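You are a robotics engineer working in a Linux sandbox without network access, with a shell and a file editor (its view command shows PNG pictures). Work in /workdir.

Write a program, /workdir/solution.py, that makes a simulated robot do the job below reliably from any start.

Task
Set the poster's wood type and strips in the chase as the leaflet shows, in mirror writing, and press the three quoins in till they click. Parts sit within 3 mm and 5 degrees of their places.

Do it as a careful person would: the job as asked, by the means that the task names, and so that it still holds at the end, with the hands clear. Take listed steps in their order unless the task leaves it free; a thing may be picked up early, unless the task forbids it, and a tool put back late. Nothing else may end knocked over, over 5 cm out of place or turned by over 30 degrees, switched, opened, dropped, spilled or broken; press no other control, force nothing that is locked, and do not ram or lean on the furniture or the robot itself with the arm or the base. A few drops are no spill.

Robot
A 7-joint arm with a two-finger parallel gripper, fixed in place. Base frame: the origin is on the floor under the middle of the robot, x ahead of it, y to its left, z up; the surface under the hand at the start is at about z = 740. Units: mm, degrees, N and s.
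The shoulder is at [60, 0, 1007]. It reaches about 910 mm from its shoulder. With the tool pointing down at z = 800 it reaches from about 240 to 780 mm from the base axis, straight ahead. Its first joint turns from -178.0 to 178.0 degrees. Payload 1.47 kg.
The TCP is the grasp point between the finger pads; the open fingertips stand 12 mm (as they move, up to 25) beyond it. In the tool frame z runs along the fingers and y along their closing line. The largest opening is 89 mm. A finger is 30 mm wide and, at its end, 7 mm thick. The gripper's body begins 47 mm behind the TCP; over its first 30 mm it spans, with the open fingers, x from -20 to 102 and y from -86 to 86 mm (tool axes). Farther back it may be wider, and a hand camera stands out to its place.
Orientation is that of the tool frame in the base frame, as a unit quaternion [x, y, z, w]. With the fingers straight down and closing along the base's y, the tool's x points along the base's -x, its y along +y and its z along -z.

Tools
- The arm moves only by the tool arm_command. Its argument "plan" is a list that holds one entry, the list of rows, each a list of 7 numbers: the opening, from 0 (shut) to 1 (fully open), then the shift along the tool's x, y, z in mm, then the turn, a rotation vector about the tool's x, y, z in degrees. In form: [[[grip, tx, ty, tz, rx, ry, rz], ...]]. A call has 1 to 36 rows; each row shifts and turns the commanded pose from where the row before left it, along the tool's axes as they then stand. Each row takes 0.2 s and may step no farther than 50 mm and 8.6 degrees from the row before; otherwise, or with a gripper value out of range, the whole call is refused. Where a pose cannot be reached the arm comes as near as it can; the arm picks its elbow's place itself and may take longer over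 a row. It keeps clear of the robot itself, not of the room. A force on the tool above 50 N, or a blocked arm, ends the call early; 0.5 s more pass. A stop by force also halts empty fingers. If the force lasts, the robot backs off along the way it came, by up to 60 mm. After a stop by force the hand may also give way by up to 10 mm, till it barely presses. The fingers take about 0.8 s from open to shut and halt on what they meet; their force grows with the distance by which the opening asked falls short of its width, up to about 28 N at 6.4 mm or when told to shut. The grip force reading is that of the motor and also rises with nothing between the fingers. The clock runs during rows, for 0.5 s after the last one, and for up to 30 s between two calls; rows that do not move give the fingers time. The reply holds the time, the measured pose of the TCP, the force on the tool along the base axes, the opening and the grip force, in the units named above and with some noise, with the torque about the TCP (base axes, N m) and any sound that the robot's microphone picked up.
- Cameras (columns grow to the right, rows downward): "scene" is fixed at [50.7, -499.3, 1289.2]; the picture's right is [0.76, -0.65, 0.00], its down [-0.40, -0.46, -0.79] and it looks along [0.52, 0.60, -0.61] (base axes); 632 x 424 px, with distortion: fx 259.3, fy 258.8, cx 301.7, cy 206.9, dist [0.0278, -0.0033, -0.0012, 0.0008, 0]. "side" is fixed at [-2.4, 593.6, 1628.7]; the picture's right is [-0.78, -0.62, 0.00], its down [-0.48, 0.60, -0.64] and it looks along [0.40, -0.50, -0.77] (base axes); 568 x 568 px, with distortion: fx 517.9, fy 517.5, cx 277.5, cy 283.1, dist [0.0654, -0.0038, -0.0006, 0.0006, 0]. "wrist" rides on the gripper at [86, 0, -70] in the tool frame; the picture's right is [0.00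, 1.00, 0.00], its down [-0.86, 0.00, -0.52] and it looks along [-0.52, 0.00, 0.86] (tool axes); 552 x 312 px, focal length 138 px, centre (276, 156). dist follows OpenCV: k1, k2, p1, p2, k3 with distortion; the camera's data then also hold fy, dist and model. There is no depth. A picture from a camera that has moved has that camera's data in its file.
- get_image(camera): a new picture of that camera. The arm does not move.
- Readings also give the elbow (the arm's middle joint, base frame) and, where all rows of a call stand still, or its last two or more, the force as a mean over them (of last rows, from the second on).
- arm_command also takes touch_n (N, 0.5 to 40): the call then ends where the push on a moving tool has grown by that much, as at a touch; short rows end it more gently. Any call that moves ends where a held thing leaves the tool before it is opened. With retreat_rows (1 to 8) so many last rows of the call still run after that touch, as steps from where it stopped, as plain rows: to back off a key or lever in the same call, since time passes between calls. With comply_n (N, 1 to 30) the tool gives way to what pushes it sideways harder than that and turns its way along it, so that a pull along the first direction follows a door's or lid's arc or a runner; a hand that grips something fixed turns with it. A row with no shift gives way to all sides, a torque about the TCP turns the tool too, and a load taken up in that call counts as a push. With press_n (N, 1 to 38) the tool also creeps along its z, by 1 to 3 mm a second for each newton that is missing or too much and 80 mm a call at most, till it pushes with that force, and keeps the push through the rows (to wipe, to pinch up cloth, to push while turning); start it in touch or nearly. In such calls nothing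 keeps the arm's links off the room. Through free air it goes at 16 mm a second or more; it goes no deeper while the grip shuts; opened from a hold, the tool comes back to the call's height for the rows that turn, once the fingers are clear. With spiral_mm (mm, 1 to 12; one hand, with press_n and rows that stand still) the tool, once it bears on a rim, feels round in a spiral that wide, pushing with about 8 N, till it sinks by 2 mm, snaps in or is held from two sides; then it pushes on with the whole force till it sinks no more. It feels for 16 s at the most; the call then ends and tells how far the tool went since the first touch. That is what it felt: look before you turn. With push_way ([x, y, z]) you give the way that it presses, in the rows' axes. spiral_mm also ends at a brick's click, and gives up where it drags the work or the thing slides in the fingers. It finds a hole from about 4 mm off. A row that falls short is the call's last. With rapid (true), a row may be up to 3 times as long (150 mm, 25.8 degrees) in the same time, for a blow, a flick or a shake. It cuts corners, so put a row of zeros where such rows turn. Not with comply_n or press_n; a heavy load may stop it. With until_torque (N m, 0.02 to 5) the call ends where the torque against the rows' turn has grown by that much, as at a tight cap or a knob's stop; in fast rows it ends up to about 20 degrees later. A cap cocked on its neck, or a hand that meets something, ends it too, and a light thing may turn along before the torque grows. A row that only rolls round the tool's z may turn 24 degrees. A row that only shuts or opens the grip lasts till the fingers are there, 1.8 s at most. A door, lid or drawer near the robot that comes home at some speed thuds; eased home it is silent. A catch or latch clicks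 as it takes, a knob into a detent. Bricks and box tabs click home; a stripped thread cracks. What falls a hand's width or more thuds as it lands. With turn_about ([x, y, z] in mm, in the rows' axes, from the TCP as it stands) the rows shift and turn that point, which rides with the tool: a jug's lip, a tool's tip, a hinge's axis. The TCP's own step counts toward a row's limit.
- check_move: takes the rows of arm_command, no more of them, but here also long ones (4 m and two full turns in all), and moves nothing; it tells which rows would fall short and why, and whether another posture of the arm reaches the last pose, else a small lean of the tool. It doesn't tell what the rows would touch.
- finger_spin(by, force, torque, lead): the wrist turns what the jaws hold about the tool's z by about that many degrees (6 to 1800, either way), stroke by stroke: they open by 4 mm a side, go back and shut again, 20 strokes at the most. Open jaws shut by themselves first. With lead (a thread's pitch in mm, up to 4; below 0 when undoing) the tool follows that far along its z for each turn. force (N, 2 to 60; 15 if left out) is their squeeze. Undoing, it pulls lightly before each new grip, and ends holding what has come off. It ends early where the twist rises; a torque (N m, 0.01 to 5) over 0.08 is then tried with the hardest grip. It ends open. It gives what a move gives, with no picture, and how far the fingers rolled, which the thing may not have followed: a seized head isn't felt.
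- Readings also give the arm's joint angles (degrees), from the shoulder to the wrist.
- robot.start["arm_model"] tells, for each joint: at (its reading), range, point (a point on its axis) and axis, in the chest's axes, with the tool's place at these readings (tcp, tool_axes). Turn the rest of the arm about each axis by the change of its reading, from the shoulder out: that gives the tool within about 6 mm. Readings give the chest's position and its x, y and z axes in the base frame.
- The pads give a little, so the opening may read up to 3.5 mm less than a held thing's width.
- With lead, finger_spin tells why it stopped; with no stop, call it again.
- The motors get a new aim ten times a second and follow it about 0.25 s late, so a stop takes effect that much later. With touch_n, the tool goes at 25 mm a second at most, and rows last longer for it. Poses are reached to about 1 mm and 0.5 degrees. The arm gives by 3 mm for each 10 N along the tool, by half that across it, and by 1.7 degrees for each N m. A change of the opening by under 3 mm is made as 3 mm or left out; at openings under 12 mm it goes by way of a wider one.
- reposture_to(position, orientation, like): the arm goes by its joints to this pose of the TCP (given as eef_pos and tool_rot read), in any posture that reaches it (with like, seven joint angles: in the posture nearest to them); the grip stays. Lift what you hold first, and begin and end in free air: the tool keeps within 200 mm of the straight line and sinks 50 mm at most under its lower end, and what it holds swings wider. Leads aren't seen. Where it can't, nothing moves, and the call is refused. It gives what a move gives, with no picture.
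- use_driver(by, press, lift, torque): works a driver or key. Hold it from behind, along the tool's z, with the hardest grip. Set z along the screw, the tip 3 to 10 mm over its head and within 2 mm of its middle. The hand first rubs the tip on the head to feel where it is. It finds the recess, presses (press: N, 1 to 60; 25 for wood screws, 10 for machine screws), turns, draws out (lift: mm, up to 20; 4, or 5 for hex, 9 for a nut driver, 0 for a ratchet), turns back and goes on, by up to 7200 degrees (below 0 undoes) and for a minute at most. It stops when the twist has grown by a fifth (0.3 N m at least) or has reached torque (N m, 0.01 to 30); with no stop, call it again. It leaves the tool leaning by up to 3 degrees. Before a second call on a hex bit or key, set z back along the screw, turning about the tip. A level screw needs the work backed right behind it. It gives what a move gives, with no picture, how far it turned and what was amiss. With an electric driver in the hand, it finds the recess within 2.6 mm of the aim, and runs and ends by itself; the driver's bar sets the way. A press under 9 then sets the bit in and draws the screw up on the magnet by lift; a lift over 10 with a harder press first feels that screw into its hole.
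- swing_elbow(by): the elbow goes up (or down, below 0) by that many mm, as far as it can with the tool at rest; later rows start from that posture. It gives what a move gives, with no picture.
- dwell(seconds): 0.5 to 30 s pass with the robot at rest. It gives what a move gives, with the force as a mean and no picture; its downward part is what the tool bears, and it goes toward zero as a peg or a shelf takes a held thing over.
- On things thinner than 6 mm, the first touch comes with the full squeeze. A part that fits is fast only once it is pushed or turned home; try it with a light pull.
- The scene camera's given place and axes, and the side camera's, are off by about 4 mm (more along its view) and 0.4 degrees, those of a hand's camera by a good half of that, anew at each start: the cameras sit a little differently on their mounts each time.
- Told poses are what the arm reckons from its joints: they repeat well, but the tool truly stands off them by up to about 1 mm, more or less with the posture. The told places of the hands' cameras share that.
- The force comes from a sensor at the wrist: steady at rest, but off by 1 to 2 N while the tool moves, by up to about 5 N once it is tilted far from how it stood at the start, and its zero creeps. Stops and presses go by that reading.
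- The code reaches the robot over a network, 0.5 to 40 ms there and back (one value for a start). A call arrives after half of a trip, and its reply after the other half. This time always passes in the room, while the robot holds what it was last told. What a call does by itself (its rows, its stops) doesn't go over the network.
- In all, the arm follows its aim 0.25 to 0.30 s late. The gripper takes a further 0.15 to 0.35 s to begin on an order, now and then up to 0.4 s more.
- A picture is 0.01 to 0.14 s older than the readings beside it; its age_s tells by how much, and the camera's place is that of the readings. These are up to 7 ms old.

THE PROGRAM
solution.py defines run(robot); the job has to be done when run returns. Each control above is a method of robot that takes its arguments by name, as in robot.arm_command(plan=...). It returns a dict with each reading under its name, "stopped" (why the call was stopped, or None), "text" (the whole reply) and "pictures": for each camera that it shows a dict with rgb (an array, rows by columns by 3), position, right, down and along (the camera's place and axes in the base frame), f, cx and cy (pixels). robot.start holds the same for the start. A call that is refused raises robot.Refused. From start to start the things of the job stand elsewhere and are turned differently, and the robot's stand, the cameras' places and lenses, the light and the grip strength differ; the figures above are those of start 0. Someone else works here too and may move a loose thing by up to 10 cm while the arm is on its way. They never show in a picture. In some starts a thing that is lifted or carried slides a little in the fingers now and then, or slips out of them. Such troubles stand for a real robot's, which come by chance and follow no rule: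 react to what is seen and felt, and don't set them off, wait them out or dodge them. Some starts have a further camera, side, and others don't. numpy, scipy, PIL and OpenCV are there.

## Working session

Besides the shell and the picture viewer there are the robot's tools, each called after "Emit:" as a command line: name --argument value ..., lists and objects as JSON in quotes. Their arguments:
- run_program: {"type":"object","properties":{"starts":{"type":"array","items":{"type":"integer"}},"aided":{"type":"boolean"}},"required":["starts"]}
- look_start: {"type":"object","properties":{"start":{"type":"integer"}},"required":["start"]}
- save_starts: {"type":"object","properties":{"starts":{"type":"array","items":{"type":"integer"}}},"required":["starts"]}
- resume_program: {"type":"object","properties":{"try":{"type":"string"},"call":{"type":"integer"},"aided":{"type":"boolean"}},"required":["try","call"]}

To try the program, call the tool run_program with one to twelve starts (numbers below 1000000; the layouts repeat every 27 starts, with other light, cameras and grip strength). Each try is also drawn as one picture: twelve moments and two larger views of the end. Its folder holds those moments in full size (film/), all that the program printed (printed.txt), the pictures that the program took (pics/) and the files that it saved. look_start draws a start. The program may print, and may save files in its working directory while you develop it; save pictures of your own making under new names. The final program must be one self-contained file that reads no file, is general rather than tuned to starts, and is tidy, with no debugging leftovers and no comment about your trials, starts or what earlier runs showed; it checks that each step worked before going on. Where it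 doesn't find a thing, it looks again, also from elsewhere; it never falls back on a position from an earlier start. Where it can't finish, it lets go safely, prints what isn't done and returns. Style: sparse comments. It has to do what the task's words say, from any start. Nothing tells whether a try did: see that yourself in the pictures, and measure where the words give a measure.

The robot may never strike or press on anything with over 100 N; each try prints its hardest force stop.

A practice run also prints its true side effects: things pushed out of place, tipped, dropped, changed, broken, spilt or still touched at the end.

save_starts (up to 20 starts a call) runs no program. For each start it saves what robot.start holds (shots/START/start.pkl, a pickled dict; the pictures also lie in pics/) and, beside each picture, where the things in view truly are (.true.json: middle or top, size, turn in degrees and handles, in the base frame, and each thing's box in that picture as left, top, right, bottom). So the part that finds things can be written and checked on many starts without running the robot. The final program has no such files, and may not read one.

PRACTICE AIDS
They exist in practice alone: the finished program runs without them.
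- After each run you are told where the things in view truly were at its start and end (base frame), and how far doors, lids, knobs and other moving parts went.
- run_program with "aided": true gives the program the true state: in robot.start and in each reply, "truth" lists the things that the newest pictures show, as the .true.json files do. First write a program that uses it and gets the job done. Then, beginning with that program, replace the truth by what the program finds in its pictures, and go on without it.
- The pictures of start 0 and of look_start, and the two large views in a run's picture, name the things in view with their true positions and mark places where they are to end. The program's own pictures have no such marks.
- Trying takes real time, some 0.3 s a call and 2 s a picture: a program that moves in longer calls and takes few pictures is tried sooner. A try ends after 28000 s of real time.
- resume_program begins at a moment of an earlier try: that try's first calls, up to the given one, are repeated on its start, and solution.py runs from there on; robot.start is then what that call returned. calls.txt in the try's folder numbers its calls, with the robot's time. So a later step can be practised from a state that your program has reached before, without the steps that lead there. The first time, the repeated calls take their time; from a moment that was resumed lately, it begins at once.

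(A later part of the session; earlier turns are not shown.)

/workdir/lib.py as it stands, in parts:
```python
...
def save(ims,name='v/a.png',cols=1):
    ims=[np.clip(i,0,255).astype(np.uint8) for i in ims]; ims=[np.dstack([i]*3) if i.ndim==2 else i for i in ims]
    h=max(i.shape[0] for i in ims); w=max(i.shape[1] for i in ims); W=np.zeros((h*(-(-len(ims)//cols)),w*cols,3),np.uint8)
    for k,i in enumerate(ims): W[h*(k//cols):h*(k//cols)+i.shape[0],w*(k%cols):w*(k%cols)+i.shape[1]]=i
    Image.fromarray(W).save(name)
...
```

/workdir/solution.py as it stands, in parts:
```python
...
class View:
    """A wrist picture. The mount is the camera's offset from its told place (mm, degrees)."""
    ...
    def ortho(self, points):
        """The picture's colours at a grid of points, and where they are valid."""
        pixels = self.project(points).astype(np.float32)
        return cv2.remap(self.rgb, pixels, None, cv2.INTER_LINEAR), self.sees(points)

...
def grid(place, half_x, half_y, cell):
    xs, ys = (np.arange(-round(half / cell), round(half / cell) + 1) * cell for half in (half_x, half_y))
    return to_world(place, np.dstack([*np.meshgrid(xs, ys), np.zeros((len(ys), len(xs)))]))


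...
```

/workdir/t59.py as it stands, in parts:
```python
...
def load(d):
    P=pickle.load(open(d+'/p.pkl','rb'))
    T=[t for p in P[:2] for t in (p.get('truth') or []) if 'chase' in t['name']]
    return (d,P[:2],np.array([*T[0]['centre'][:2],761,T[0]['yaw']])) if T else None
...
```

```bash
cd /workdir && cmp solution.py old/final_048.py && echo same && wc -l solution.py && cat t_j.py && ls runs | tail -15 && ls runs/048_start3023 runs/048_start3023/film && for d in runs/048_*; do echo "== $d"; tail -n 8 $d/printed.txt; done
```

```text
same
1493 solution.py
from lib import *
D={
3006:"491 21 -27;O 419 46 153;P 531 46 -27;E 507 58 -27;N 482 71 153;hare 447 88 -27;S 537 -13 153;T 512 0 -27;U 486 12 -27;D 459 26 -27;I 439 36 -27;O 558 33 153;l 459 -19 -27;l 513 88 -27;d 405 73 63;d 567 -6 64",
3012:"556 131 -157;O 622 169 23;P 550 84 -157;E 574 94 -157;N 600 106 -157;hare 635 121 -157;S 501 117 -157;T 527 128 -157;U 553 140 -157;D 580 152 -157;I 601 160 -157;O 522 72 -157;l 546 181 -157;l 593 71 23;d 652 161 113;d 487 90 -67",
3013:"543 55 -165;O 614 83 15;P 530 9 -165;E 556 16 -165;N 583 23 -165;hare 620 33 -165;S 486 50 -165;T 514 57 -165;U 541 64 -165;D 570 72 -165;I 592 77 -165;O 501 2 15;l 541 105 15;l 571 -10 15;d 643 71 -75;d 469 25 -75",
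3014:"529 32 -91;O 521 108 -91;P 570 7 -91;E 570 34 -91;N 570 62 89;hare 571 100 -91;S 519 -23 89;T 519 4 -91;U 520 33 -91;D 521 63 -91;I 521 85 -91;O 569 -23 -91;l 480 44 89;l 600 41 89;d 540 132 -1;d 538 -48 -1",
3015:"547 89 174;O 489 54 174;P 519 51 174;E 545 48 174;N 573 45 174;hare 611 41 174;S 492 104 -6;T 520 101 174;U 548 98 174;D 578 95 174;I 600 92 174;O 623 90 -6;l 562 136 -6;l 550 18 -6;d 646 68 84;d 467 87 84",
3016:"535 115 -171;O 487 66 9;P 517 71 -171;E 543 75 -171;N 571 79 -171;hare 609 85 -171;S 478 115 -171;T 506 120 -171;U 534 124 -171;D 563 128 -171;I 585 132 -171;O 608 135 9;l 538 165 -171;l 556 47 9;d 635 121 99;d 458 94 99",
3017:"446 461 -146;O 503 511 -146;P 449 413 -146;E 471 428 -146;N 494 444 34;hare 526 466 -146;S 394 436 -146;T 417 452 -146;U 441 468 -146;D 466 485 -146;I 484 498 -146;O 424 396 34;l 427 507 -146;l 494 408 34;d 534 510 124;d 386 408 124",
3018:"494 172 68;O 477 238 68;P 465 210 68;E 455 185 68;N 445 159 -112;hare 430 124 68;S 524 220 68;T 513 195 68;U 503 168 68;D 491 140 68;I 483 120 68;O 474 98 68;l 536 144 68;l 425 189 68;d 448 83 -22;d 515 249 -22",
3019:"474 181 -93;O 512 125 -93;P 513 155 -93;E 514 182 -93;N 516 210 87;hare 517 248 -93;S 462 125 -93;T 463 154 -93;U 464 182 -93;D 466 212 -93;I 467 234 87;O 468 257 87;l 425 194 -93;l 544 189 87;d 487 281 -3;d 479 101 -3",
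3020:"341 436 134;O 400 388 -46;P 295 425 134;E 313 406 134;N 333 386 -46;hare 359 358 134;S 308 483 -46;T 328 463 134;U 348 442 134;D 369 421 134;I 384 405 -46;O 274 447 -46;l 384 463 134;l 298 380 134;d 279 487 -136;d 404 358 44",
3021:"439 369 -47;O 506 356 133;P 485 379 -47;E 467 398 -47;N 448 419 133;hare 422 447 -47;S 471 321 133;T 451 342 -47;U 432 362 -47;D 411 384 -47;I 396 401 -47;O 380 417 133;l 396 343 -47;l 483 424 133;d 500 317 43;d 378 449 43",
3022:"418 400 -45;O 485 391 -45;P 464 412 -45;E 445 431 -45;N 425 451 135;hare 398 478 -45;S 451 354 135;T 431 374 -45;U 411 394 -45;D 390 415 -45;I 374 431 135;O 358 447 135;l 376 373 -45;l 460 458 135;d 354 478 45;d 481 350 45"}
ims=[]
import json
for n,t in D.items():
    c,*ps=[x.split() for x in t.split(';')]; c=np.array([float(c[0]),float(c[1]),761,float(c[2])]); rows=[]
    for k,x,y,a in ps:
        k={'l':'long strip','d':'dark strip'}.get(k,k)
        o=min((s.offset(c,np.array([float(x),float(y),745,float(a)])) for s in forme() if s.kind.name==k),key=lambda o:np.hypot(*o[:2]))
        rows.append((np.hypot(*o[:2]),np.hypot(o[0]-1.2,o[1]+.5),abs(o[2]),k))
    print(n,'worst from tight packing %.1f, from drawn place %.1f, turn %.0f'%tuple(max(r[i] for r in rows) for i in range(3)),max(rows)[3])
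    fs=sorted(glob.glob(f'runs/047_start{n}/pics/*_wrist.png'),key=lambda f:int(f.split('/')[-1].split('_')[0]))
    j=json.load(open(fs[-1][:-4]+'.json')); j['rgb']=np.array(Image.open(fs[-1]).convert('RGB')); v=View(j,np.array(j['position']),88.8,np.zeros(6))
    im=np.ascontiguousarray(v.ortho(grid(c+[0,0,2,0],130,100,0.65))[0][::-1]*1.2); cv2.putText(im,str(n),(3,14),0,.5,(0,255,255)); ims.append(im)
save(ims,cols=4)
047_start3020
047_start3021
047_start3022
048_start3023
048_start3024
048_start3025
048_start3026
048_start3027
048_start3028
048_start3029
048_start3030
048_start3031
048_start3032
048_start3033
048_start3034
runs/048_start3023:
calls.txt
film
film.png
pics
printed.txt
solution.py

runs/048_start3023/film:
00_0s.png
01_38s.png
02_86s.png
03_146s.png
04_204s.png
05_284s.png
06_393s.png
07_550s.png
08_717s.png
09_890s.png
10_1044s.png
11_1209s.png
== runs/048_start3023
The hare has slipped from the fingers.
The forme is set and the three quoins have clicked.
== runs/048_start3024
The forme is set and the three quoins have clicked.
== runs/048_start3025
The forme is set and the three quoins have clicked.
== runs/048_start3026
The forme is set and the three quoins have clicked.
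== runs/048_start3027
The forme is set and the three quoins have clicked.
== runs/048_start3028
The forme is set and the three quoins have clicked.
== runs/048_start3029
The forme is set and the three quoins have clicked.
== runs/048_start3030
The forme is set and the three quoins have clicked.
== runs/048_start3031
The forme is set and the three quoins have clicked.
== runs/048_start3032
The dark strip has slipped from the fingers.
The forme is set and the three quoins have clicked.
== runs/048_start3033
The forme is set and the three quoins have clicked.
== runs/048_start3034
The forme is set and the three quoins have clicked.
```

```bash
cd /workdir && grep -n "open(\|truth\|pickle\|imwrite\|imread\|np.save\|np.load\|^import\|^from" solution.py; echo ---; grep -n "#" solution.py | head -60; python -m pyflakes solution.py 2>&1 | head
```

```text
1:from itertools import chain, islice, product
2:from types import SimpleNamespace
4:import cv2
5:import numpy as np
6:from scipy.ndimage import gaussian_filter, map_coordinates
7:from scipy.optimize import least_squares
8:from scipy.spatial import Delaunay
9:from scipy.spatial.distance import cdist
10:from scipy.spatial.transform import Rotation
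---
267:        # Pool neighbours along the same edge against grain.
335:# The faces as they lie in the chase: mirrored, with +y towards the head.
398:            # Black ink, with wood on either side.
485:# The chase's own frame: x to the right, y towards the head, z from the top of its walls.
608:# A finger's section: distance from its pad, and from its tip.
613:# Where to grip, as a share of the part's length, and how much wider than the part to open.
615:# How far down a part's sides the fingertips reach: deep to carry it, shallow to set it between its neighbours.
617:# A narrow strip is slid home by the last bit of its end, with the fingers' middle this far beyond the line of type.
619:# How far an outer strip lies from its slot when it rests on the lugs, against the wall.
621:# Heights: of the fingertips over the chase's floor before a part is lowered, and of the TCP over the table on its way.
771:        # The camera's told place and the tool's differ by a steady offset; go by the tool's.
1378:            # The parts that follow close small gaps, except along the side strips, which always get one push.
python3.13: No module named pyflakes
```

```bash
cd /workdir && cat > t_k.py <<'EOF'
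from lib import *
import json
D={3023:(384,448,45),3024:(434,14,161),3025:(573,116,73),3026:(537,122,70),3027:(512,69,101),3028:(428,453,-35),3029:(542,70,-168),3030:(551,113,164),3031:(544,15,-167),3032:(479,89,-92),3033:(491,21,-27),3034:(489,39,-176)}
ims=[]
for n,(x,y,a) in D.items():
    c=np.array([x,y,761,a],float)
    fs=sorted(glob.glob(f'runs/048_start{n}/pics/*_wrist.png'),key=lambda f:int(f.split('/')[-1].split('_')[0]))
    j=json.load(open(fs[-1][:-4]+'.json')); j['rgb']=np.array(Image.open(fs[-1]).convert('RGB')); v=View(j,np.array(j['position']),88.8,np.zeros(6))
    im=np.ascontiguousarray(v.ortho(grid(c+[0,0,2,0],130,100,0.65))[0][::-1]*1.2); cv2.putText(im,str(n),(3,14),0,.5,(0,255,255)); ims.append(im)
save(ims,cols=4)
EOF
python t_k.py && ls -la v/a.png; for n in 3023 3026 3028 3032; do cmp solution.py runs/048_start$n/solution.py && echo ok $n; done
```

```text
-rw-r--r-- 1 agent agent 1729691 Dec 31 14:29 v/a.png
ok 3023
ok 3026
ok 3028
ok 3032
```

View /workdir/v/a.png

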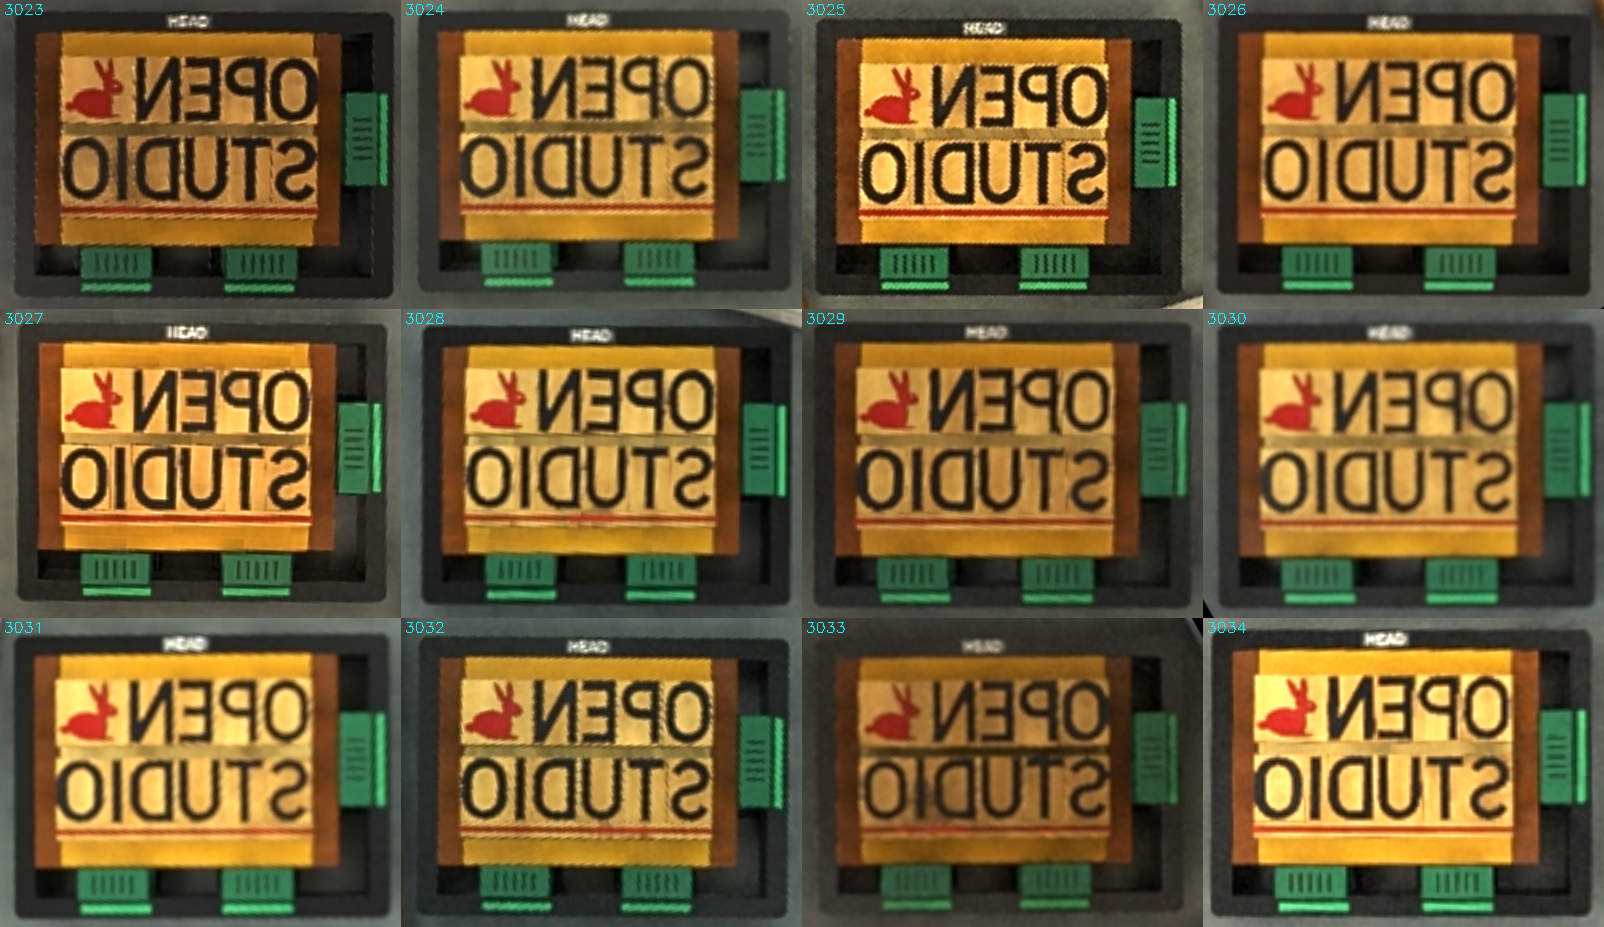

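```bash
cd /workdir && sed -n 330,600p solution.py
```

```text
def doubled(*pieces):
    return [*pieces, *(-piece for piece in pieces)]


# The faces as they lie in the chase: mirrored, with +y towards the head.
FACES = {
    "O": doubled(bow(0, 5.5, 11.4, 0, 180), bar(11.4, -5.6, 11.4, 5.6)),
    "P": [bar(9.4, -20, 9.4, 20), bar(-0.4, 16.9, 9, 16.9), bar(-0.4, -1.3, 9, -1.3), bow(-0.3, 7.8, 9.1, 90, 270)],
    "E": [bar(7.9, -20, 7.9, 20), bar(-11, 16.9, 8, 16.9), bar(-8, 0, 8, 0), bar(-11, -16.9, 8, -16.9)],
    "N": doubled(bar(10.9, -20, 10.9, 20), np.array([[6.9, 20], [14, 20], [3.55, 0], [-3.55, 0]])),
    "S": doubled(bow(0, 8.5, (9.4, 8.4), -77, 150), bar(-0.1, 0, 2.4, 0.4)),
    "T": [bar(-12, 16.9, 12, 16.9), bar(0, -20, 0, 17)],
    "U": [bar(-10.4, -6.6, -10.4, 20), bar(10.4, -6.6, 10.4, 20), bow(0, -6.5, 10.4, 180, 360)],
    "D": [bar(10.4, -20, 10.4, 20), bar(0, 16.9, 10, 16.9), bar(0, -16.9, 10, -16.9), bar(-10.4, -6.5, -10.4, 6.5),
          bow(0.1, 6.4, 10.5, 90, 180), bow(0.1, -6.4, 10.5, 180, 270)],
    "I": [bar(0, -20, 0, 20)],
    "hare": [oval(-2.8, -9.1, 13, 9.4), oval(-17.1, -11, 3, 3), oval(11, 1, 6, 4.8, -20), oval(6.4, -5, 3.4, 13),
             oval(2.2, 11.2, 8, 2.3, 115), oval(8.2, 11.6, 7.3, 2.1, 88), oval(6.2, -17.3, 8, 1.8)],
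}


def paint(polygons, half_x, half_y, cell):
    """Share of each cell of a grid that the polygons cover."""
    nx, ny = round(half_x / cell), round(half_y / cell)
    canvas = np.zeros((4 * (2 * ny + 1), 4 * (2 * nx + 1)), np.uint8)
    for polygon in polygons:
        corners = (polygon / cell + [nx, ny]) * 4 + 1.5
        cv2.fillPoly(canvas, [np.int32(np.round(corners * 16))], 255, shift=4)
    return cv2.resize(canvas, (2 * nx + 1, 2 * ny + 1), interpolation=cv2.INTER_AREA) / np.float32(255)


def contours(polygons):
    found, _ = cv2.findContours(np.uint8(paint(polygons, 25, 25, 0.1) > 0.5), cv2.RETR_LIST, cv2.CHAIN_APPROX_NONE)
    return [cv2.approxPolyDP(c, 1.5, True)[::-1, 0] * 0.1 - 25 for c in found if len(c) > 60]


class Kind:
    """A sort of part. Its frame lies in the middle of its foot; it is gripped across y."""

    def __init__(self, name, size, top, weights, tint, leeway, face=None, period=180):
        self.name, self.size, self.top, self.weights, self.period = name, np.array(size, float), top, weights, period
        self.tint, self.leeway = tint, leeway
        self.is_type = name in FACES
        self.least_score = 0.7 if self.is_type else 0.55
        self.face = FACES[name] if self.is_type else [rectangle(*(face or size[:2]))]
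        if self.is_type:
            self.outlines = [Outline(c, top, weights, 1.5, 1.5, 0.7) for c in contours(self.face)]
        else:
            self.outlines = [Outline(self.face[0], top, weights, 1.0 if face else None, 2.0, 1.5)]
        half = self.size[:2] / 2 + (-0.5 if self.is_type else 5)
        self.template = gaussian_filter(paint(self.face, *half, CELL), 0.6)
        spots = grid([0, 0, top, 0], *half, CELL)
        self.inside, self.outside = (spots[where][::max(where.sum() // 30, 1)] for where in
                                     (self.template > 0.93 * self.template.max(), self.template < 0.1))
        self.turn_step = min(9, 360 / size[0])

    def doubt(self, view, places, lenient):
        """For each place: how far the colours there (green and blue over red) are from the part's."""
        def colour(spots):
            flat = (spots[:, 0] + 1j * spots[:, 1]) * np.exp(1j * np.radians(places[:, 3:]))
            rgb, seen = view.ortho(np.dstack([flat.real, flat.imag, flat.real * 0 + self.top]) + places[:, None, :3])
            return np.median(rgb, 1) + 1, seen.mean(1)

        (inner, _), (outer, seen) = colour(self.inside), colour(self.outside)
        doubt = 1.0 * ((seen < 0.9) | ((inner - outer) @ self.weights < (18 if self.is_type else 6)))
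        amiss = 0
        if self.is_type and self.name != "hare":
            # Black ink, with wood on either side.
            sides = np.array([colour(self.outside[side * self.outside[:, 0] > 0])[0] for side in (-1, 1)])
            doubt += 2 * np.maximum(inner[:, 0] / outer[:, 0] - 0.55, 0)
            doubt += np.maximum(0.5 - (sides @ WARM).min(0) / np.maximum((sides @ WARM).max(0), 1), 0)
            amiss = np.maximum(inner @ WARM / np.maximum(outer @ WARM, 1) - 0.45, 0)
            inner = outer
        amiss += 2 * np.maximum(np.abs(inner[:, 1:] / inner[:, :1] - self.tint) - self.leeway, 0).sum(1)
        washed_out = lenient & (inner[:, 0] > 205) & (inner[:, 2] < 0.88 * inner[:, 0])
        return doubt + np.where(washed_out, np.minimum(amiss, 0.06), amiss)


def letter(name, width, period=360):
    return Kind(name, (width, 42, 21), 23, INK, (0.76, 0.4), (0.08, 0.12), period=period)


KINDS = {kind.name: kind for kind in [
    letter("N", 31, 180), letter("E", 25), letter("P", 28), letter("O", 32, 180), letter("I", 14, 180),
    letter("D", 30), letter("U", 30), letter("T", 27), letter("S", 28, 180),
    Kind("hare", (46, 42, 21), 23, INK, (0.28, 0.22), (0.12, 0.14), period=360),
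    Kind("long strip", (162, 17, 16), 16, YELLOW, (0.7, 0.17), (0.06, 0.06)),
    Kind("dark strip", (137, 17, 16), 16, BROWN, (0.56, 0.26), (0.06, 0.09)),
    Kind("reglet", (162, 8, 16), 16, PALE, (0.87, 0.48), (0.08, 0.12)),
    Kind("rule", (162, 10, 21), 23, RED, (0.37, 0.14), (0.16, 0.15), face=(162, 4.5)),
    Kind("short quoin", (44, 19.5, 21), 21, QUOIN, (2.1, 1.5), (0.8, 0.6)),
    Kind("long quoin", (58, 19.5, 21), 21, QUOIN, (2.1, 1.5), (0.8, 0.6)),
]}


class Part:
    def __init__(self, kind, place, score=0.0):
        self.kind, self.place, self.score = kind, np.array(place, float), score
        self.bumps, self.put_aside = 0, False

    def gap_to(self, points):
        """Level distance from the part's body to points; negative inside."""
        beyond = np.abs(to_local(self.place, points)[..., :2]) - self.kind.size[:2] / 2
        return np.linalg.norm(np.maximum(beyond, 0), axis=-1) + np.minimum(beyond.max(-1), 0)

    def body(self, cell=3.0):
        return grid(self.place, *np.maximum(self.kind.size[:2] / 2 - 2, 0), cell).reshape(-1, 3)

    def corners(self, z=0.0, margin=0.0):
        return to_world(self.place, np.c_[rectangle(*(self.kind.size[:2] + 2 * margin)), np.full(4, z)])

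    def ring(self):
        return to_world(self.place, Outline(rectangle(*(self.kind.size[:2] + 16)), 0, None).points)

    def overlaps(self, other):
        if np.linalg.norm(self.place[:2] - other.place[:2]) > 170 or abs(self.place[2] - other.place[2]) > 13:
            return False
        return max(np.mean(self.gap_to(other.body()) < 0), np.mean(other.gap_to(self.body()) < 0)) > 0.35


def distinct(parts, wanted=None, handicap=0.25):
    """The best of each group of sightings that claim the same spot, and no more of a kind than are wanted.

    The I has a handicap, as it also matches the stems of other letters.
    """
    kept = []
    for part in sorted(parts, key=lambda p: (handicap if p.kind.name == "I" else 0) - p.score):
        room = wanted is None or sum(other.kind is part.kind for other in kept) < wanted.count(part.kind)
        if room and not any(part.overlaps(other) for other in kept):
            kept.append(part)
    return kept


def scan(view, kind, centre, radius, floor, lenient):
    """Sightings of a kind of part within a radius of a point. A lenient scan allows for glare and hard shadows."""
    count = int((radius + kind.size[0] / 2 + 25) / CELL)
    hits = []
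    for yaw in np.arange(0, kind.period, kind.turn_step):
        image = view.warp(kind.weights, np.array([*centre, floor + kind.top, yaw]), count, CELL)
        score = cv2.matchTemplate(image, kind.template, cv2.TM_CCOEFF_NORMED)
        rows, columns = np.nonzero((score > 0.5) & (score == cv2.dilate(score, np.ones((9, 9)))))
        local = (np.c_[columns, rows] - np.array(score.shape[::-1]) // 2) * CELL
        points = to_world([*centre, floor, yaw], np.c_[local, rows * 0])
        hits.append(np.c_[points, rows * 0 + yaw, score[rows, columns]][np.linalg.norm(local, axis=1) < radius])
    hits = np.vstack(hits)
    hits = hits[np.argsort(-hits[:, 4])[:4000]]
    if len(hits):
        hits[:, 4] -= kind.doubt(view, hits[:, :4], lenient)
    hits = hits[hits[:, 4] > kind.least_score - 0.07 * lenient]
    slant = np.linalg.norm(hits[:, :2] - view.position[:2], axis=1) / (view.position[2] - floor)
    hits[:, 4] -= 0.08 * slant ** 2
    return distinct([Part(kind, hit[:4], hit[4]) for hit in hits[np.argsort(-hits[:, 4])[:40]]])


# The chase's own frame: x to the right, y towards the head, z from the top of its walls.
CHASE_SIZE, CHASE_HEIGHT, CHASE_DEPTH = (245.0, 185.0), 21.0, 16.0
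LEFT, HEAD = -108.8, 78.9
MARKS = [rectangle(4.2, 58.5, 115.9, 10.2), rectangle(44.2, 4.2, -55.9, -86.2), rectangle(44.2, 4.2, 36.4, -86.2)]
CHASE_EDGES = [Outline(mark, 0, GREEN) for mark in MARKS] + [Outline(rectangle(*CHASE_SIZE), 0, DARK, None, 5, 8)]


def walls(chase):
    return [Part(SimpleNamespace(size=np.array([length, 14.0]), top=CHASE_HEIGHT),
                 compose(chase, [side * x, side * y, -CHASE_HEIGHT, yaw]))
            for length, x, y, yaw in ((245, 0, 85.7, 0), (185, 115.6, 0, 90)) for side in (-1, 1)]


def turned(polygons, angle):
    return [polygon @ np.array([unit(angle), unit(angle + 90)]) for polygon in polygons]


def spot_chase(view, table):
    """Best match of a dark frame with its green marks: score and place."""
    cell = 3.0
    points = grid([*view.position[:2], table + CHASE_HEIGHT, 0], 480, 480, cell)
    colours, valid = view.ortho(points)
    light = np.log(colours + 12)
    dark = light @ np.float32(DARK)
    green = cv2.morphologyEx(light @ np.float32(GREEN), cv2.MORPH_TOPHAT, np.ones((5, 5)))
    green = np.minimum(green, 0.4) * (valid & (colours[..., 1] > colours[..., 0]))
    best = (0.0, None)
    for yaw in range(0, 360, 4):
        inner, outer, around, *marks = (paint(turned([shape], yaw), 168, 168, cell) for shape in (
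            *(rectangle(245 + more, 185 + more) for more in (-27, 0, 24)), *MARKS))
        frame, margin = outer - inner, around - outer
        contrast = cv2.filter2D(dark, -1, frame / frame.sum() - margin / margin.sum())
        marked = np.prod([cv2.filter2D(green, -1, mark / mark.sum()) + 0.02 for mark in marks], 0)
        score = np.sqrt(np.maximum(contrast, 0)) * np.cbrt(marked)
        at = np.unravel_index(score.argmax(), score.shape)
        if score[at] > best[0]:
            best = (score[at], np.array([*points[at], yaw]))
    return best


LEAFLET_WIDTH, LEAFLET_HEIGHT, LEAFLET_LEAN = 416.0, 262.0, 0.58


def spot_leaflet(view, chase):
    """The middle of the leaflet's lower edge, with x pointing behind it: score and place."""
    cell, best = 3.0, (0.0, None)
    edge = np.r_[[-1.0] * 16, [1.0] * round(LEAFLET_WIDTH / cell), [-1.0] * 16][:, None] * cell / LEAFLET_WIDTH
    for yaw in azimuth(chase) + np.arange(-45, 45, 1.0):
        points = grid([*(chase[:2] + 220 * unit(yaw)), chase[2] - CHASE_HEIGHT, yaw], 135, 420, cell)
        colours, valid = view.ortho(points)
        white = np.log(colours.min(2) + 12)
        rise = np.clip(white[:, 2:] - white[:, :-2], 0, 0.8) * valid[:, 2:] * valid[:, :-2]
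        score = cv2.filter2D(rise, -1, edge, borderType=cv2.BORDER_CONSTANT)
        at = np.unravel_index(score.argmax(), score.shape)
        if score[at] > best[0]:
            best = (score[at], np.array([*points[:, 1:-1][at], yaw]))
    return best


def centre_leaflet(views, leaflet):
    """Shift the leaflet's place along its lower edge till the sides of its sheet and its foot match."""
    shifts, width = np.arange(-35, 36), round(LEAFLET_WIDTH)
    out, along = np.meshgrid(np.arange(5, 110, 3.0), np.arange(-36, width + 37) - width / 2)
    sheet, foot = np.dstack([out * LEAFLET_LEAN, along, out]), np.dstack([out, along, 0 * out])
    points, rise = to_world(leaflet, np.hstack([sheet, foot])), 0
    for view in views:
        colours, valid = view.ortho(points)
        white = np.log(colours.min(2) + 12)
        rise = rise + ((white[2:] - white[:-2]) * valid[2:] * valid[:-2]).sum(1)
    best = gaussian_filter(rise[:len(shifts)] - rise[width:], 2).argmax()
    return compose(leaflet, [0, shifts[best], 0, 0])


class Slot:
    """Where a part belongs, packed towards the head and the left.

    Its neighbours stand `beside` above the walls. The fingers have room to take it anew `aside` from here,
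    where it rests `rest` above the floor.
    """

    def __init__(self, name, x, y, yaw=0.0, beside=7.0, aside=16.0, rest=0.0):
        self.kind, self.beside, self.aside, self.rest = KINDS[name], beside, aside, rest
        self.place = np.array([x, y, -CHASE_DEPTH, yaw])
        self.is_quoin = "quoin" in name
        self.along, self.across = (90, 180) if yaw else (180, 90)
        self.is_strip = not (self.kind.is_type or self.is_quoin)
        self.is_narrow = self.kind.size[1] < 12
        self.clicked = self.on_its_side = False
        self.outlines = self.kind.outlines
        if self.is_strip:
            body = Outline(rectangle(*self.kind.size[:2]), self.kind.size[2], WARM, None, 3.0, 1.5)
            self.outlines = [body.facing(unit(-yaw), unit(-90 - yaw))]

    def at(self, chase, offset, z=0.0):
        return compose(chase, self.place + [*offset[:2], z, offset[2]])

    def is_near(self, chase, place):
        return np.abs(self.offset(chase, place)).max() < 25

    def offset(self, chase, place):
        turn = wrap(place[3] - chase[3] - self.place[3], self.kind.period)
        return np.r_[to_local(chase, place[:3])[:2] - self.place[:2], turn]


def forme():
    """The slots in the order of the leaflet."""
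    left, on_lugs = LEFT + 17, dict(aside=17.7, rest=6)
    slots = [Slot("dark strip", LEFT + 8.5, HEAD - 68.5, 90, beside=0, aside=36)]
    y = HEAD
    for line, room in ((["long strip"], dict(beside=0)), (["hare", *"NEPO"], {}), (["reglet"], dict(aside=24)),
                       ("OIDUTS", {}), (["rule"], {}), (["long strip"], on_lugs)):
        x, depth = left, KINDS[line[0]].size[1]
        for name in line:
            length = KINDS[name].size[0]
            slots.append(Slot(name, x + length / 2, y - depth / 2, **room))
            x += length
```

```bash
cd /workdir && sed -n 1330,1493p solution.py; cat lib.py
```

```text
        rear = ((part.corners() - part.place[:3])[:, :2] @ -way).max()
        spot, height, beyond = part.place[:2] - (rear + 10.5) * way, CHASE_DEPTH + 1.2, 0.5
        if not slot.is_quoin:
            spot -= (direction == slot.along) * max(16 - slot.kind.size[1] / 2, 0) * unit(slot.across)
            room = np.array([-LEFT, HEAD]) - 9 - 8 * np.abs(way[::-1])
            spot, height, beyond = np.clip(spot, -room, room), slot.kind.size[2] - SHALLOW, 10
        pose = self.hover(spot, height, direction + 90)
        if arm.move(pose, step=3, touch_n=3) or (arm.pose[2] < pose[2] + 2 and arm.move(raised(pose, arm.pose[2] + 1))):
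            self.feel_towards(direction, 3 - offset[:2] @ way + beyond, 3.0)
        arm.move(raised(arm.pose, pose[2] + 20), step=8)

    def draw_out(self, slot, offset):
        """Feel whether a strip has caught on the lugs; if so, slide it to the wall, where it lies flat on them."""
        arm, aside = self.arm, max(-offset[:2] @ unit(slot.across) - 3.5, 1.5)
        pose = self.hover(slot.place[:2] - aside * unit(slot.across), slot.kind.size[2] + 2, slot.place[3])
        caught = not arm.move(raised(pose, pose[2] + 8), pose, step=1.2, touch_n=2.5)
        if caught:
            pressing = raised(arm.pose, arm.pose[2] - 1)
            arm.move(pressing, pressing - (BESIDE_WALL + 5 - aside) * np.r_[unit(self.chase[3] + slot.across), 0, 0, 0, 0], step=3)
        arm.move(raised(arm.pose, pose[2] + 20), step=8)
        return caught

    def lift_off_lugs(self, part, slot):
        """Take a strip that lies on the lugs beside the wall, and set it again."""
        offset = self.check_slot(slot, np.r_[-BESIDE_WALL * unit(slot.across), 0], slot.rest)
        if offset is not None and offset[:2] @ unit(slot.across) < -12:
            part.place = slot.at(self.chase, offset, slot.rest)
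            grips = [Grip(part.kind, turn) for turn in (0, 180)]
            self.insert(part, max(grips, key=lambda grip: self.is_free(grip.pose(part.place), grip.opening)), slot, 0)

    def settle(self, part, slot):
        """Check a part in its slot, and push it up to its neighbours if it stands off."""
        offset = slot.offset(self.chase, part.place)
        for nudges_left in range(5, -1, -1):
            offset = self.check_slot(slot, offset)
            if offset is None:
                return False
            if slot.is_narrow and offset[1] > 4:
                raise Trouble(f"the {slot.kind.name} does not stand upright against the line")
            if slot.is_strip and offset[:2] @ unit(slot.across) > 6:
                return False
            part.place = slot.at(self.chase, offset)
            if slot.is_quoin:
                return np.abs(offset).max() < 4
            if slot.rest and self.draw_out(slot, offset):
                self.lift_off_lugs(part, slot)
                offset = np.zeros(3)
                continue
            # The parts that follow close small gaps, except along the side strips, which always get one push.
            gaps = {90: -offset[1], 180: offset[0]}
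            gaps[slot.across] += abs(np.radians(offset[2])) * slot.kind.size[0] / 2 - 3.2
            gaps[slot.along] -= 4.0 if slot.along == 180 else 2.3 if nudges_left < 5 else -5
            direction = max(gaps, key=gaps.get)
            if gaps[direction] < (0 if nudges_left else 2):
                return abs(offset[2]) < 12
            if nudges_left:
                self.nudge(slot, offset, direction)
                offset *= [1, 0.2, 0.3] if direction == 90 else [0.2, 1, 0.3]
        return False

    def choose(self, slot):
        """The loose part to take for a slot: one that lies in the chase, else the easiest."""
        for attempt in range(5):
            choices = [part for part in self.loose if part.kind is slot.kind]
            if choices:
                return min(choices, key=lambda part: (
                    not self.in_chase(part.place), self.direct_grip(part, slot)[0] is None, -part.score))
            if attempt == 2:
                self.lenient, self.mirages = True, []
            if attempt < 4:
                self.survey(thorough=attempt % 2 == 1)
        raise Trouble(f"the {slot.kind.name} was not found")

    def bring(self, part, slot):
        """One step towards having the part in its slot; True once it is there."""
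        if slot.rest and slot.is_near(self.chase, part.place) and self.settle(part, slot):
            return True
        grip = self.direct_grip(part, slot)[0] or self.any_grip(part, alone=True)
        pose = self.hook_pose(part) if grip is None else grip.pose(part.place)
        self.inspect(part, pose)
        if part.kind is not slot.kind:
            return False
        on_floor = slot.is_strip or part.place[2] < self.chase[2] - CHASE_DEPTH + 1
        if on_floor and slot.is_near(self.chase, part.place) and self.settle(part, slot):
            return True
        grip, flip = self.direct_grip(part, slot)
        if grip:
            return self.insert(part, grip, slot, flip) and self.settle(part, slot)
        self.make_way(part)
        return False

    def fill(self, slot):
        losses = self.crowding = 0
        for _ in range(28):
            part = self.choose(slot)
            try:
                if self.bring(part, slot):
                    self.loose = [other for other in self.loose if other is not part]
                    return
            except Lost as lost:
                self.empty_hand()
                self.search(lost.part)
                losses += 1
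                self.lenient |= losses >= 6
                if losses % 3 == 0:
                    self.survey(thorough=losses % 2 == 1)
        raise Trouble(f"the {slot.kind.name} could not be set")

    def press(self, slot, highest):
        """Push on a quoin till it clicks, giving way to side loads, unless it stands too high to be seated."""
        arm, clicks = self.arm, self.arm.clicks
        pose = self.hover(slot.place[:2], slot.kind.top, slot.place[3])
        unloaded = arm.force
        arm.move(raised(pose, pose[2] - 3), step=1.5, touch_n=3)
        if arm.pose[2] < pose[2] + highest:
            while arm.clicks == clicks and arm.force[2] - unloaded[2] < 40 and arm.pose[2] > pose[2] - 22:
                arm.move(arm.pose + [*(0.25 * (arm.force - unloaded)[:2]), -1.5, 0, 0, 0], step=1)
        arm.move(raised(arm.pose, pose[2] + 8), raised(pose, pose[2] + 15), step=6)
        slot.clicked = arm.clicks > clicks

    def lock_up(self):
        for highest, slot in product((3, 3, 3, 9), self.slots):
            if slot.is_quoin and not slot.clicked:
                offset = self.check_slot(slot, np.zeros(3))
                self.press(slot, highest)
                if not slot.clicked and offset is not None:
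                    self.nudge(slot, offset, slot.along + 180 * (offset[:2] @ unit(slot.along) > 0))

    def faults(self):
        """What a last look shows to be amiss with the type and the quoins."""
        view = self.confirm_chase(self.chase)
        if view is None:
            return ["the chase could not be checked"]
        offsets = {slot: self.offset_of(view, slot, np.zeros(3)) for slot in self.slots if slot.kind.is_type}
        return [f"the {slot.kind.name} is not seen in its place" for slot, offset in offsets.items()
                if offset is None or np.any(np.abs(offset - [1.3, -0.7, 0]) > (5, 5, 10))]

    def work(self):
        self.calibrate()
        self.survey()
        if sum(part.score > 0.72 for part in self.loose) < len(self.slots):
            self.survey(thorough=True)
        frame = to_world(self.chase, np.c_[rectangle(*CHASE_SIZE), np.zeros(4)])
        self.area = Delaunay([part.place[:2] for part in self.loose] + list(frame[:, :2]))
        for slot in self.slots:
            self.fill(slot)
            self.done += 1
        self.lock_up()
        return self.faults()

    def undone(self):
        left = [f"not set: {slot.kind.name}" for slot in self.slots[self.done:]]
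        left += [f"seems to lie on its side: {slot.kind.name}" for slot in self.slots if slot.on_its_side]
        return left + [f"not clicked in: {slot.kind.name}" for slot in self.slots if slot.is_quoin and not slot.clicked]


def run(robot):
    job = Job(robot)
    try:
        faults = job.work()
    except Exception as trouble:
        faults = [f"stopped: {trouble}"]
        job.empty_hand()
    print("; ".join(faults + job.undone()) or "The forme is set and the three quoins have clicked.")
import pickle,glob,sys,time
from PIL import Image
for _f in sorted(glob.glob('/workdir/src/[a-h]_*.py')): exec(compile(open(_f).read(),_f,'exec'))
np.set_printoptions(precision=2,suppress=True,linewidth=200)
def save(ims,name='v/a.png',cols=1):
    ims=[np.clip(i,0,255).astype(np.uint8) for i in ims]; ims=[np.dstack([i]*3) if i.ndim==2 else i for i in ims]
    h=max(i.shape[0] for i in ims); w=max(i.shape[1] for i in ims); W=np.zeros((h*(-(-len(ims)//cols)),w*cols,3),np.uint8)
    for k,i in enumerate(ims): W[h*(k//cols):h*(k//cols)+i.shape[0],w*(k%cols):w*(k%cols)+i.shape[1]]=i
    Image.fromarray(W).save(name)
def tname(t):
    n=t['name']
    if 'hare' in n: return 'hare'
    if 'letter' in n: return n.split()[2].upper()
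    if 'furniture' in n: return n.split()[0]+' strip'
    return 'chase' if 'chase' in n else n
def mkview(p,mount=None): return View(p,np.array(p['position']),p['w'],p['mount'] if mount is None else np.array(mount,float))
def draw(v,polys,k=3,col=(0,255,255),im=None):
    im=cv2.resize(v.rgb,None,fx=k,fy=k,interpolation=cv2.INTER_CUBIC) if im is None else im
    for p in polys: cv2.polylines(im,[np.int32(((v.project(p)+.5)*k-.5)*16)],True,col,1,cv2.LINE_AA,4)
    return im
def box3(place,l,w,z,x=0,y=0): return to_world(place,np.c_[rectangle(l,w,x,y),np.full(4,z)])
def log(*a): pass
```

View /workdir/runs/048_start3028/film.png

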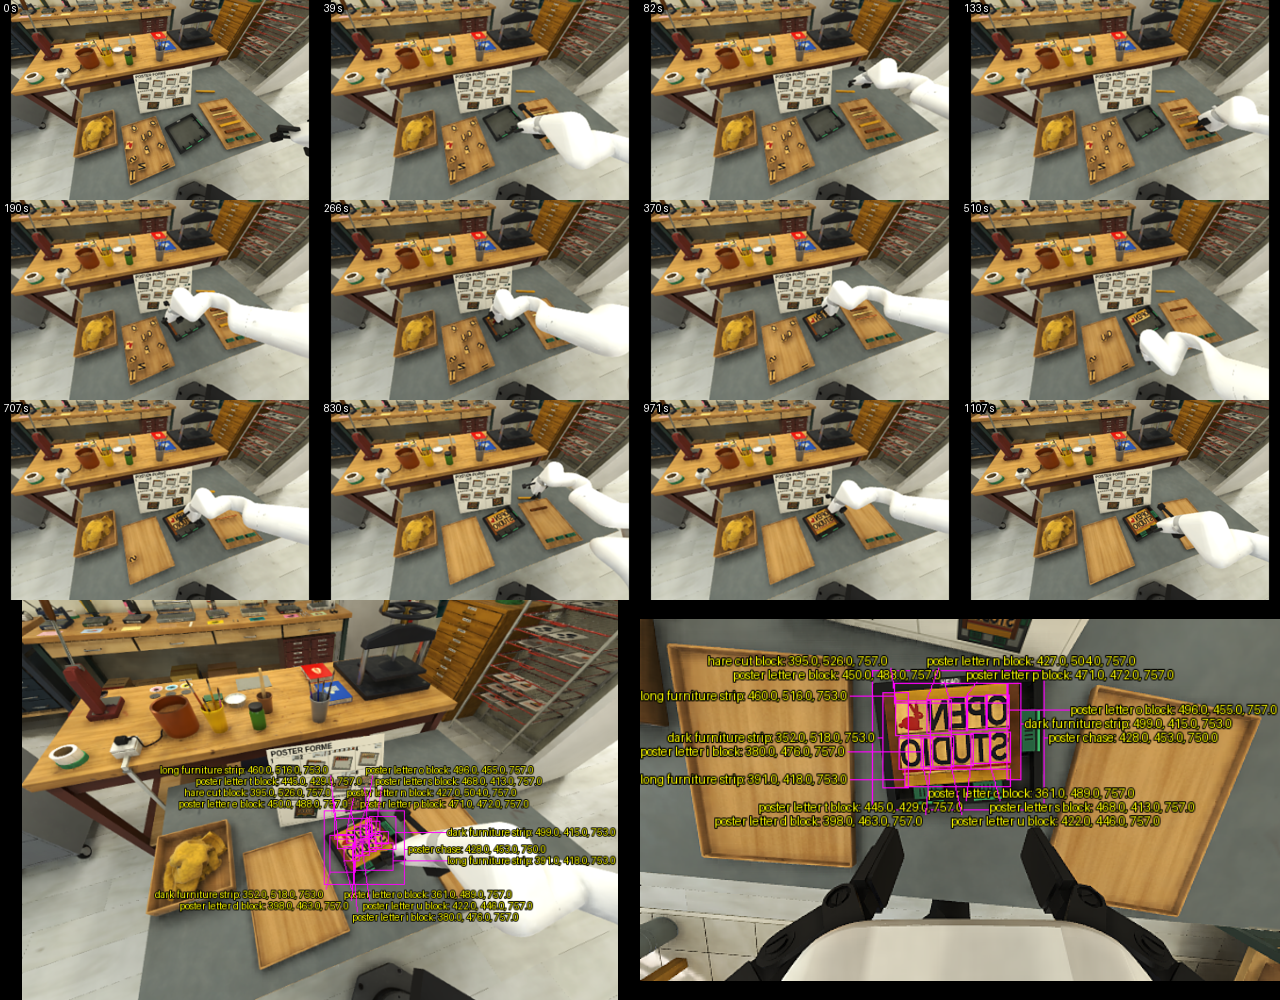

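```bash
cd /workdir && python - <<'EOF'
from PIL import Image, ImageDraw
ns=list(range(3023,3035))
for b in range(3):
    W=Image.new('RGB',(1920,1200))
    for k,n in enumerate(ns[4*b:4*b+4]):
        im=Image.open(f'runs/048_start{n}/film.png').convert('RGB')
        c=im.crop((640,im.height-400,1280,im.height)).resize((960,600),Image.LANCZOS)
        ImageDraw.Draw(c).text((4,585),str(n),fill=(0,255,255))
        W.paste(c,(960*(k%2),600*(k//2)))
    W.save(f'v/e{b}.png')
EOF
```

```text
(no output)
```

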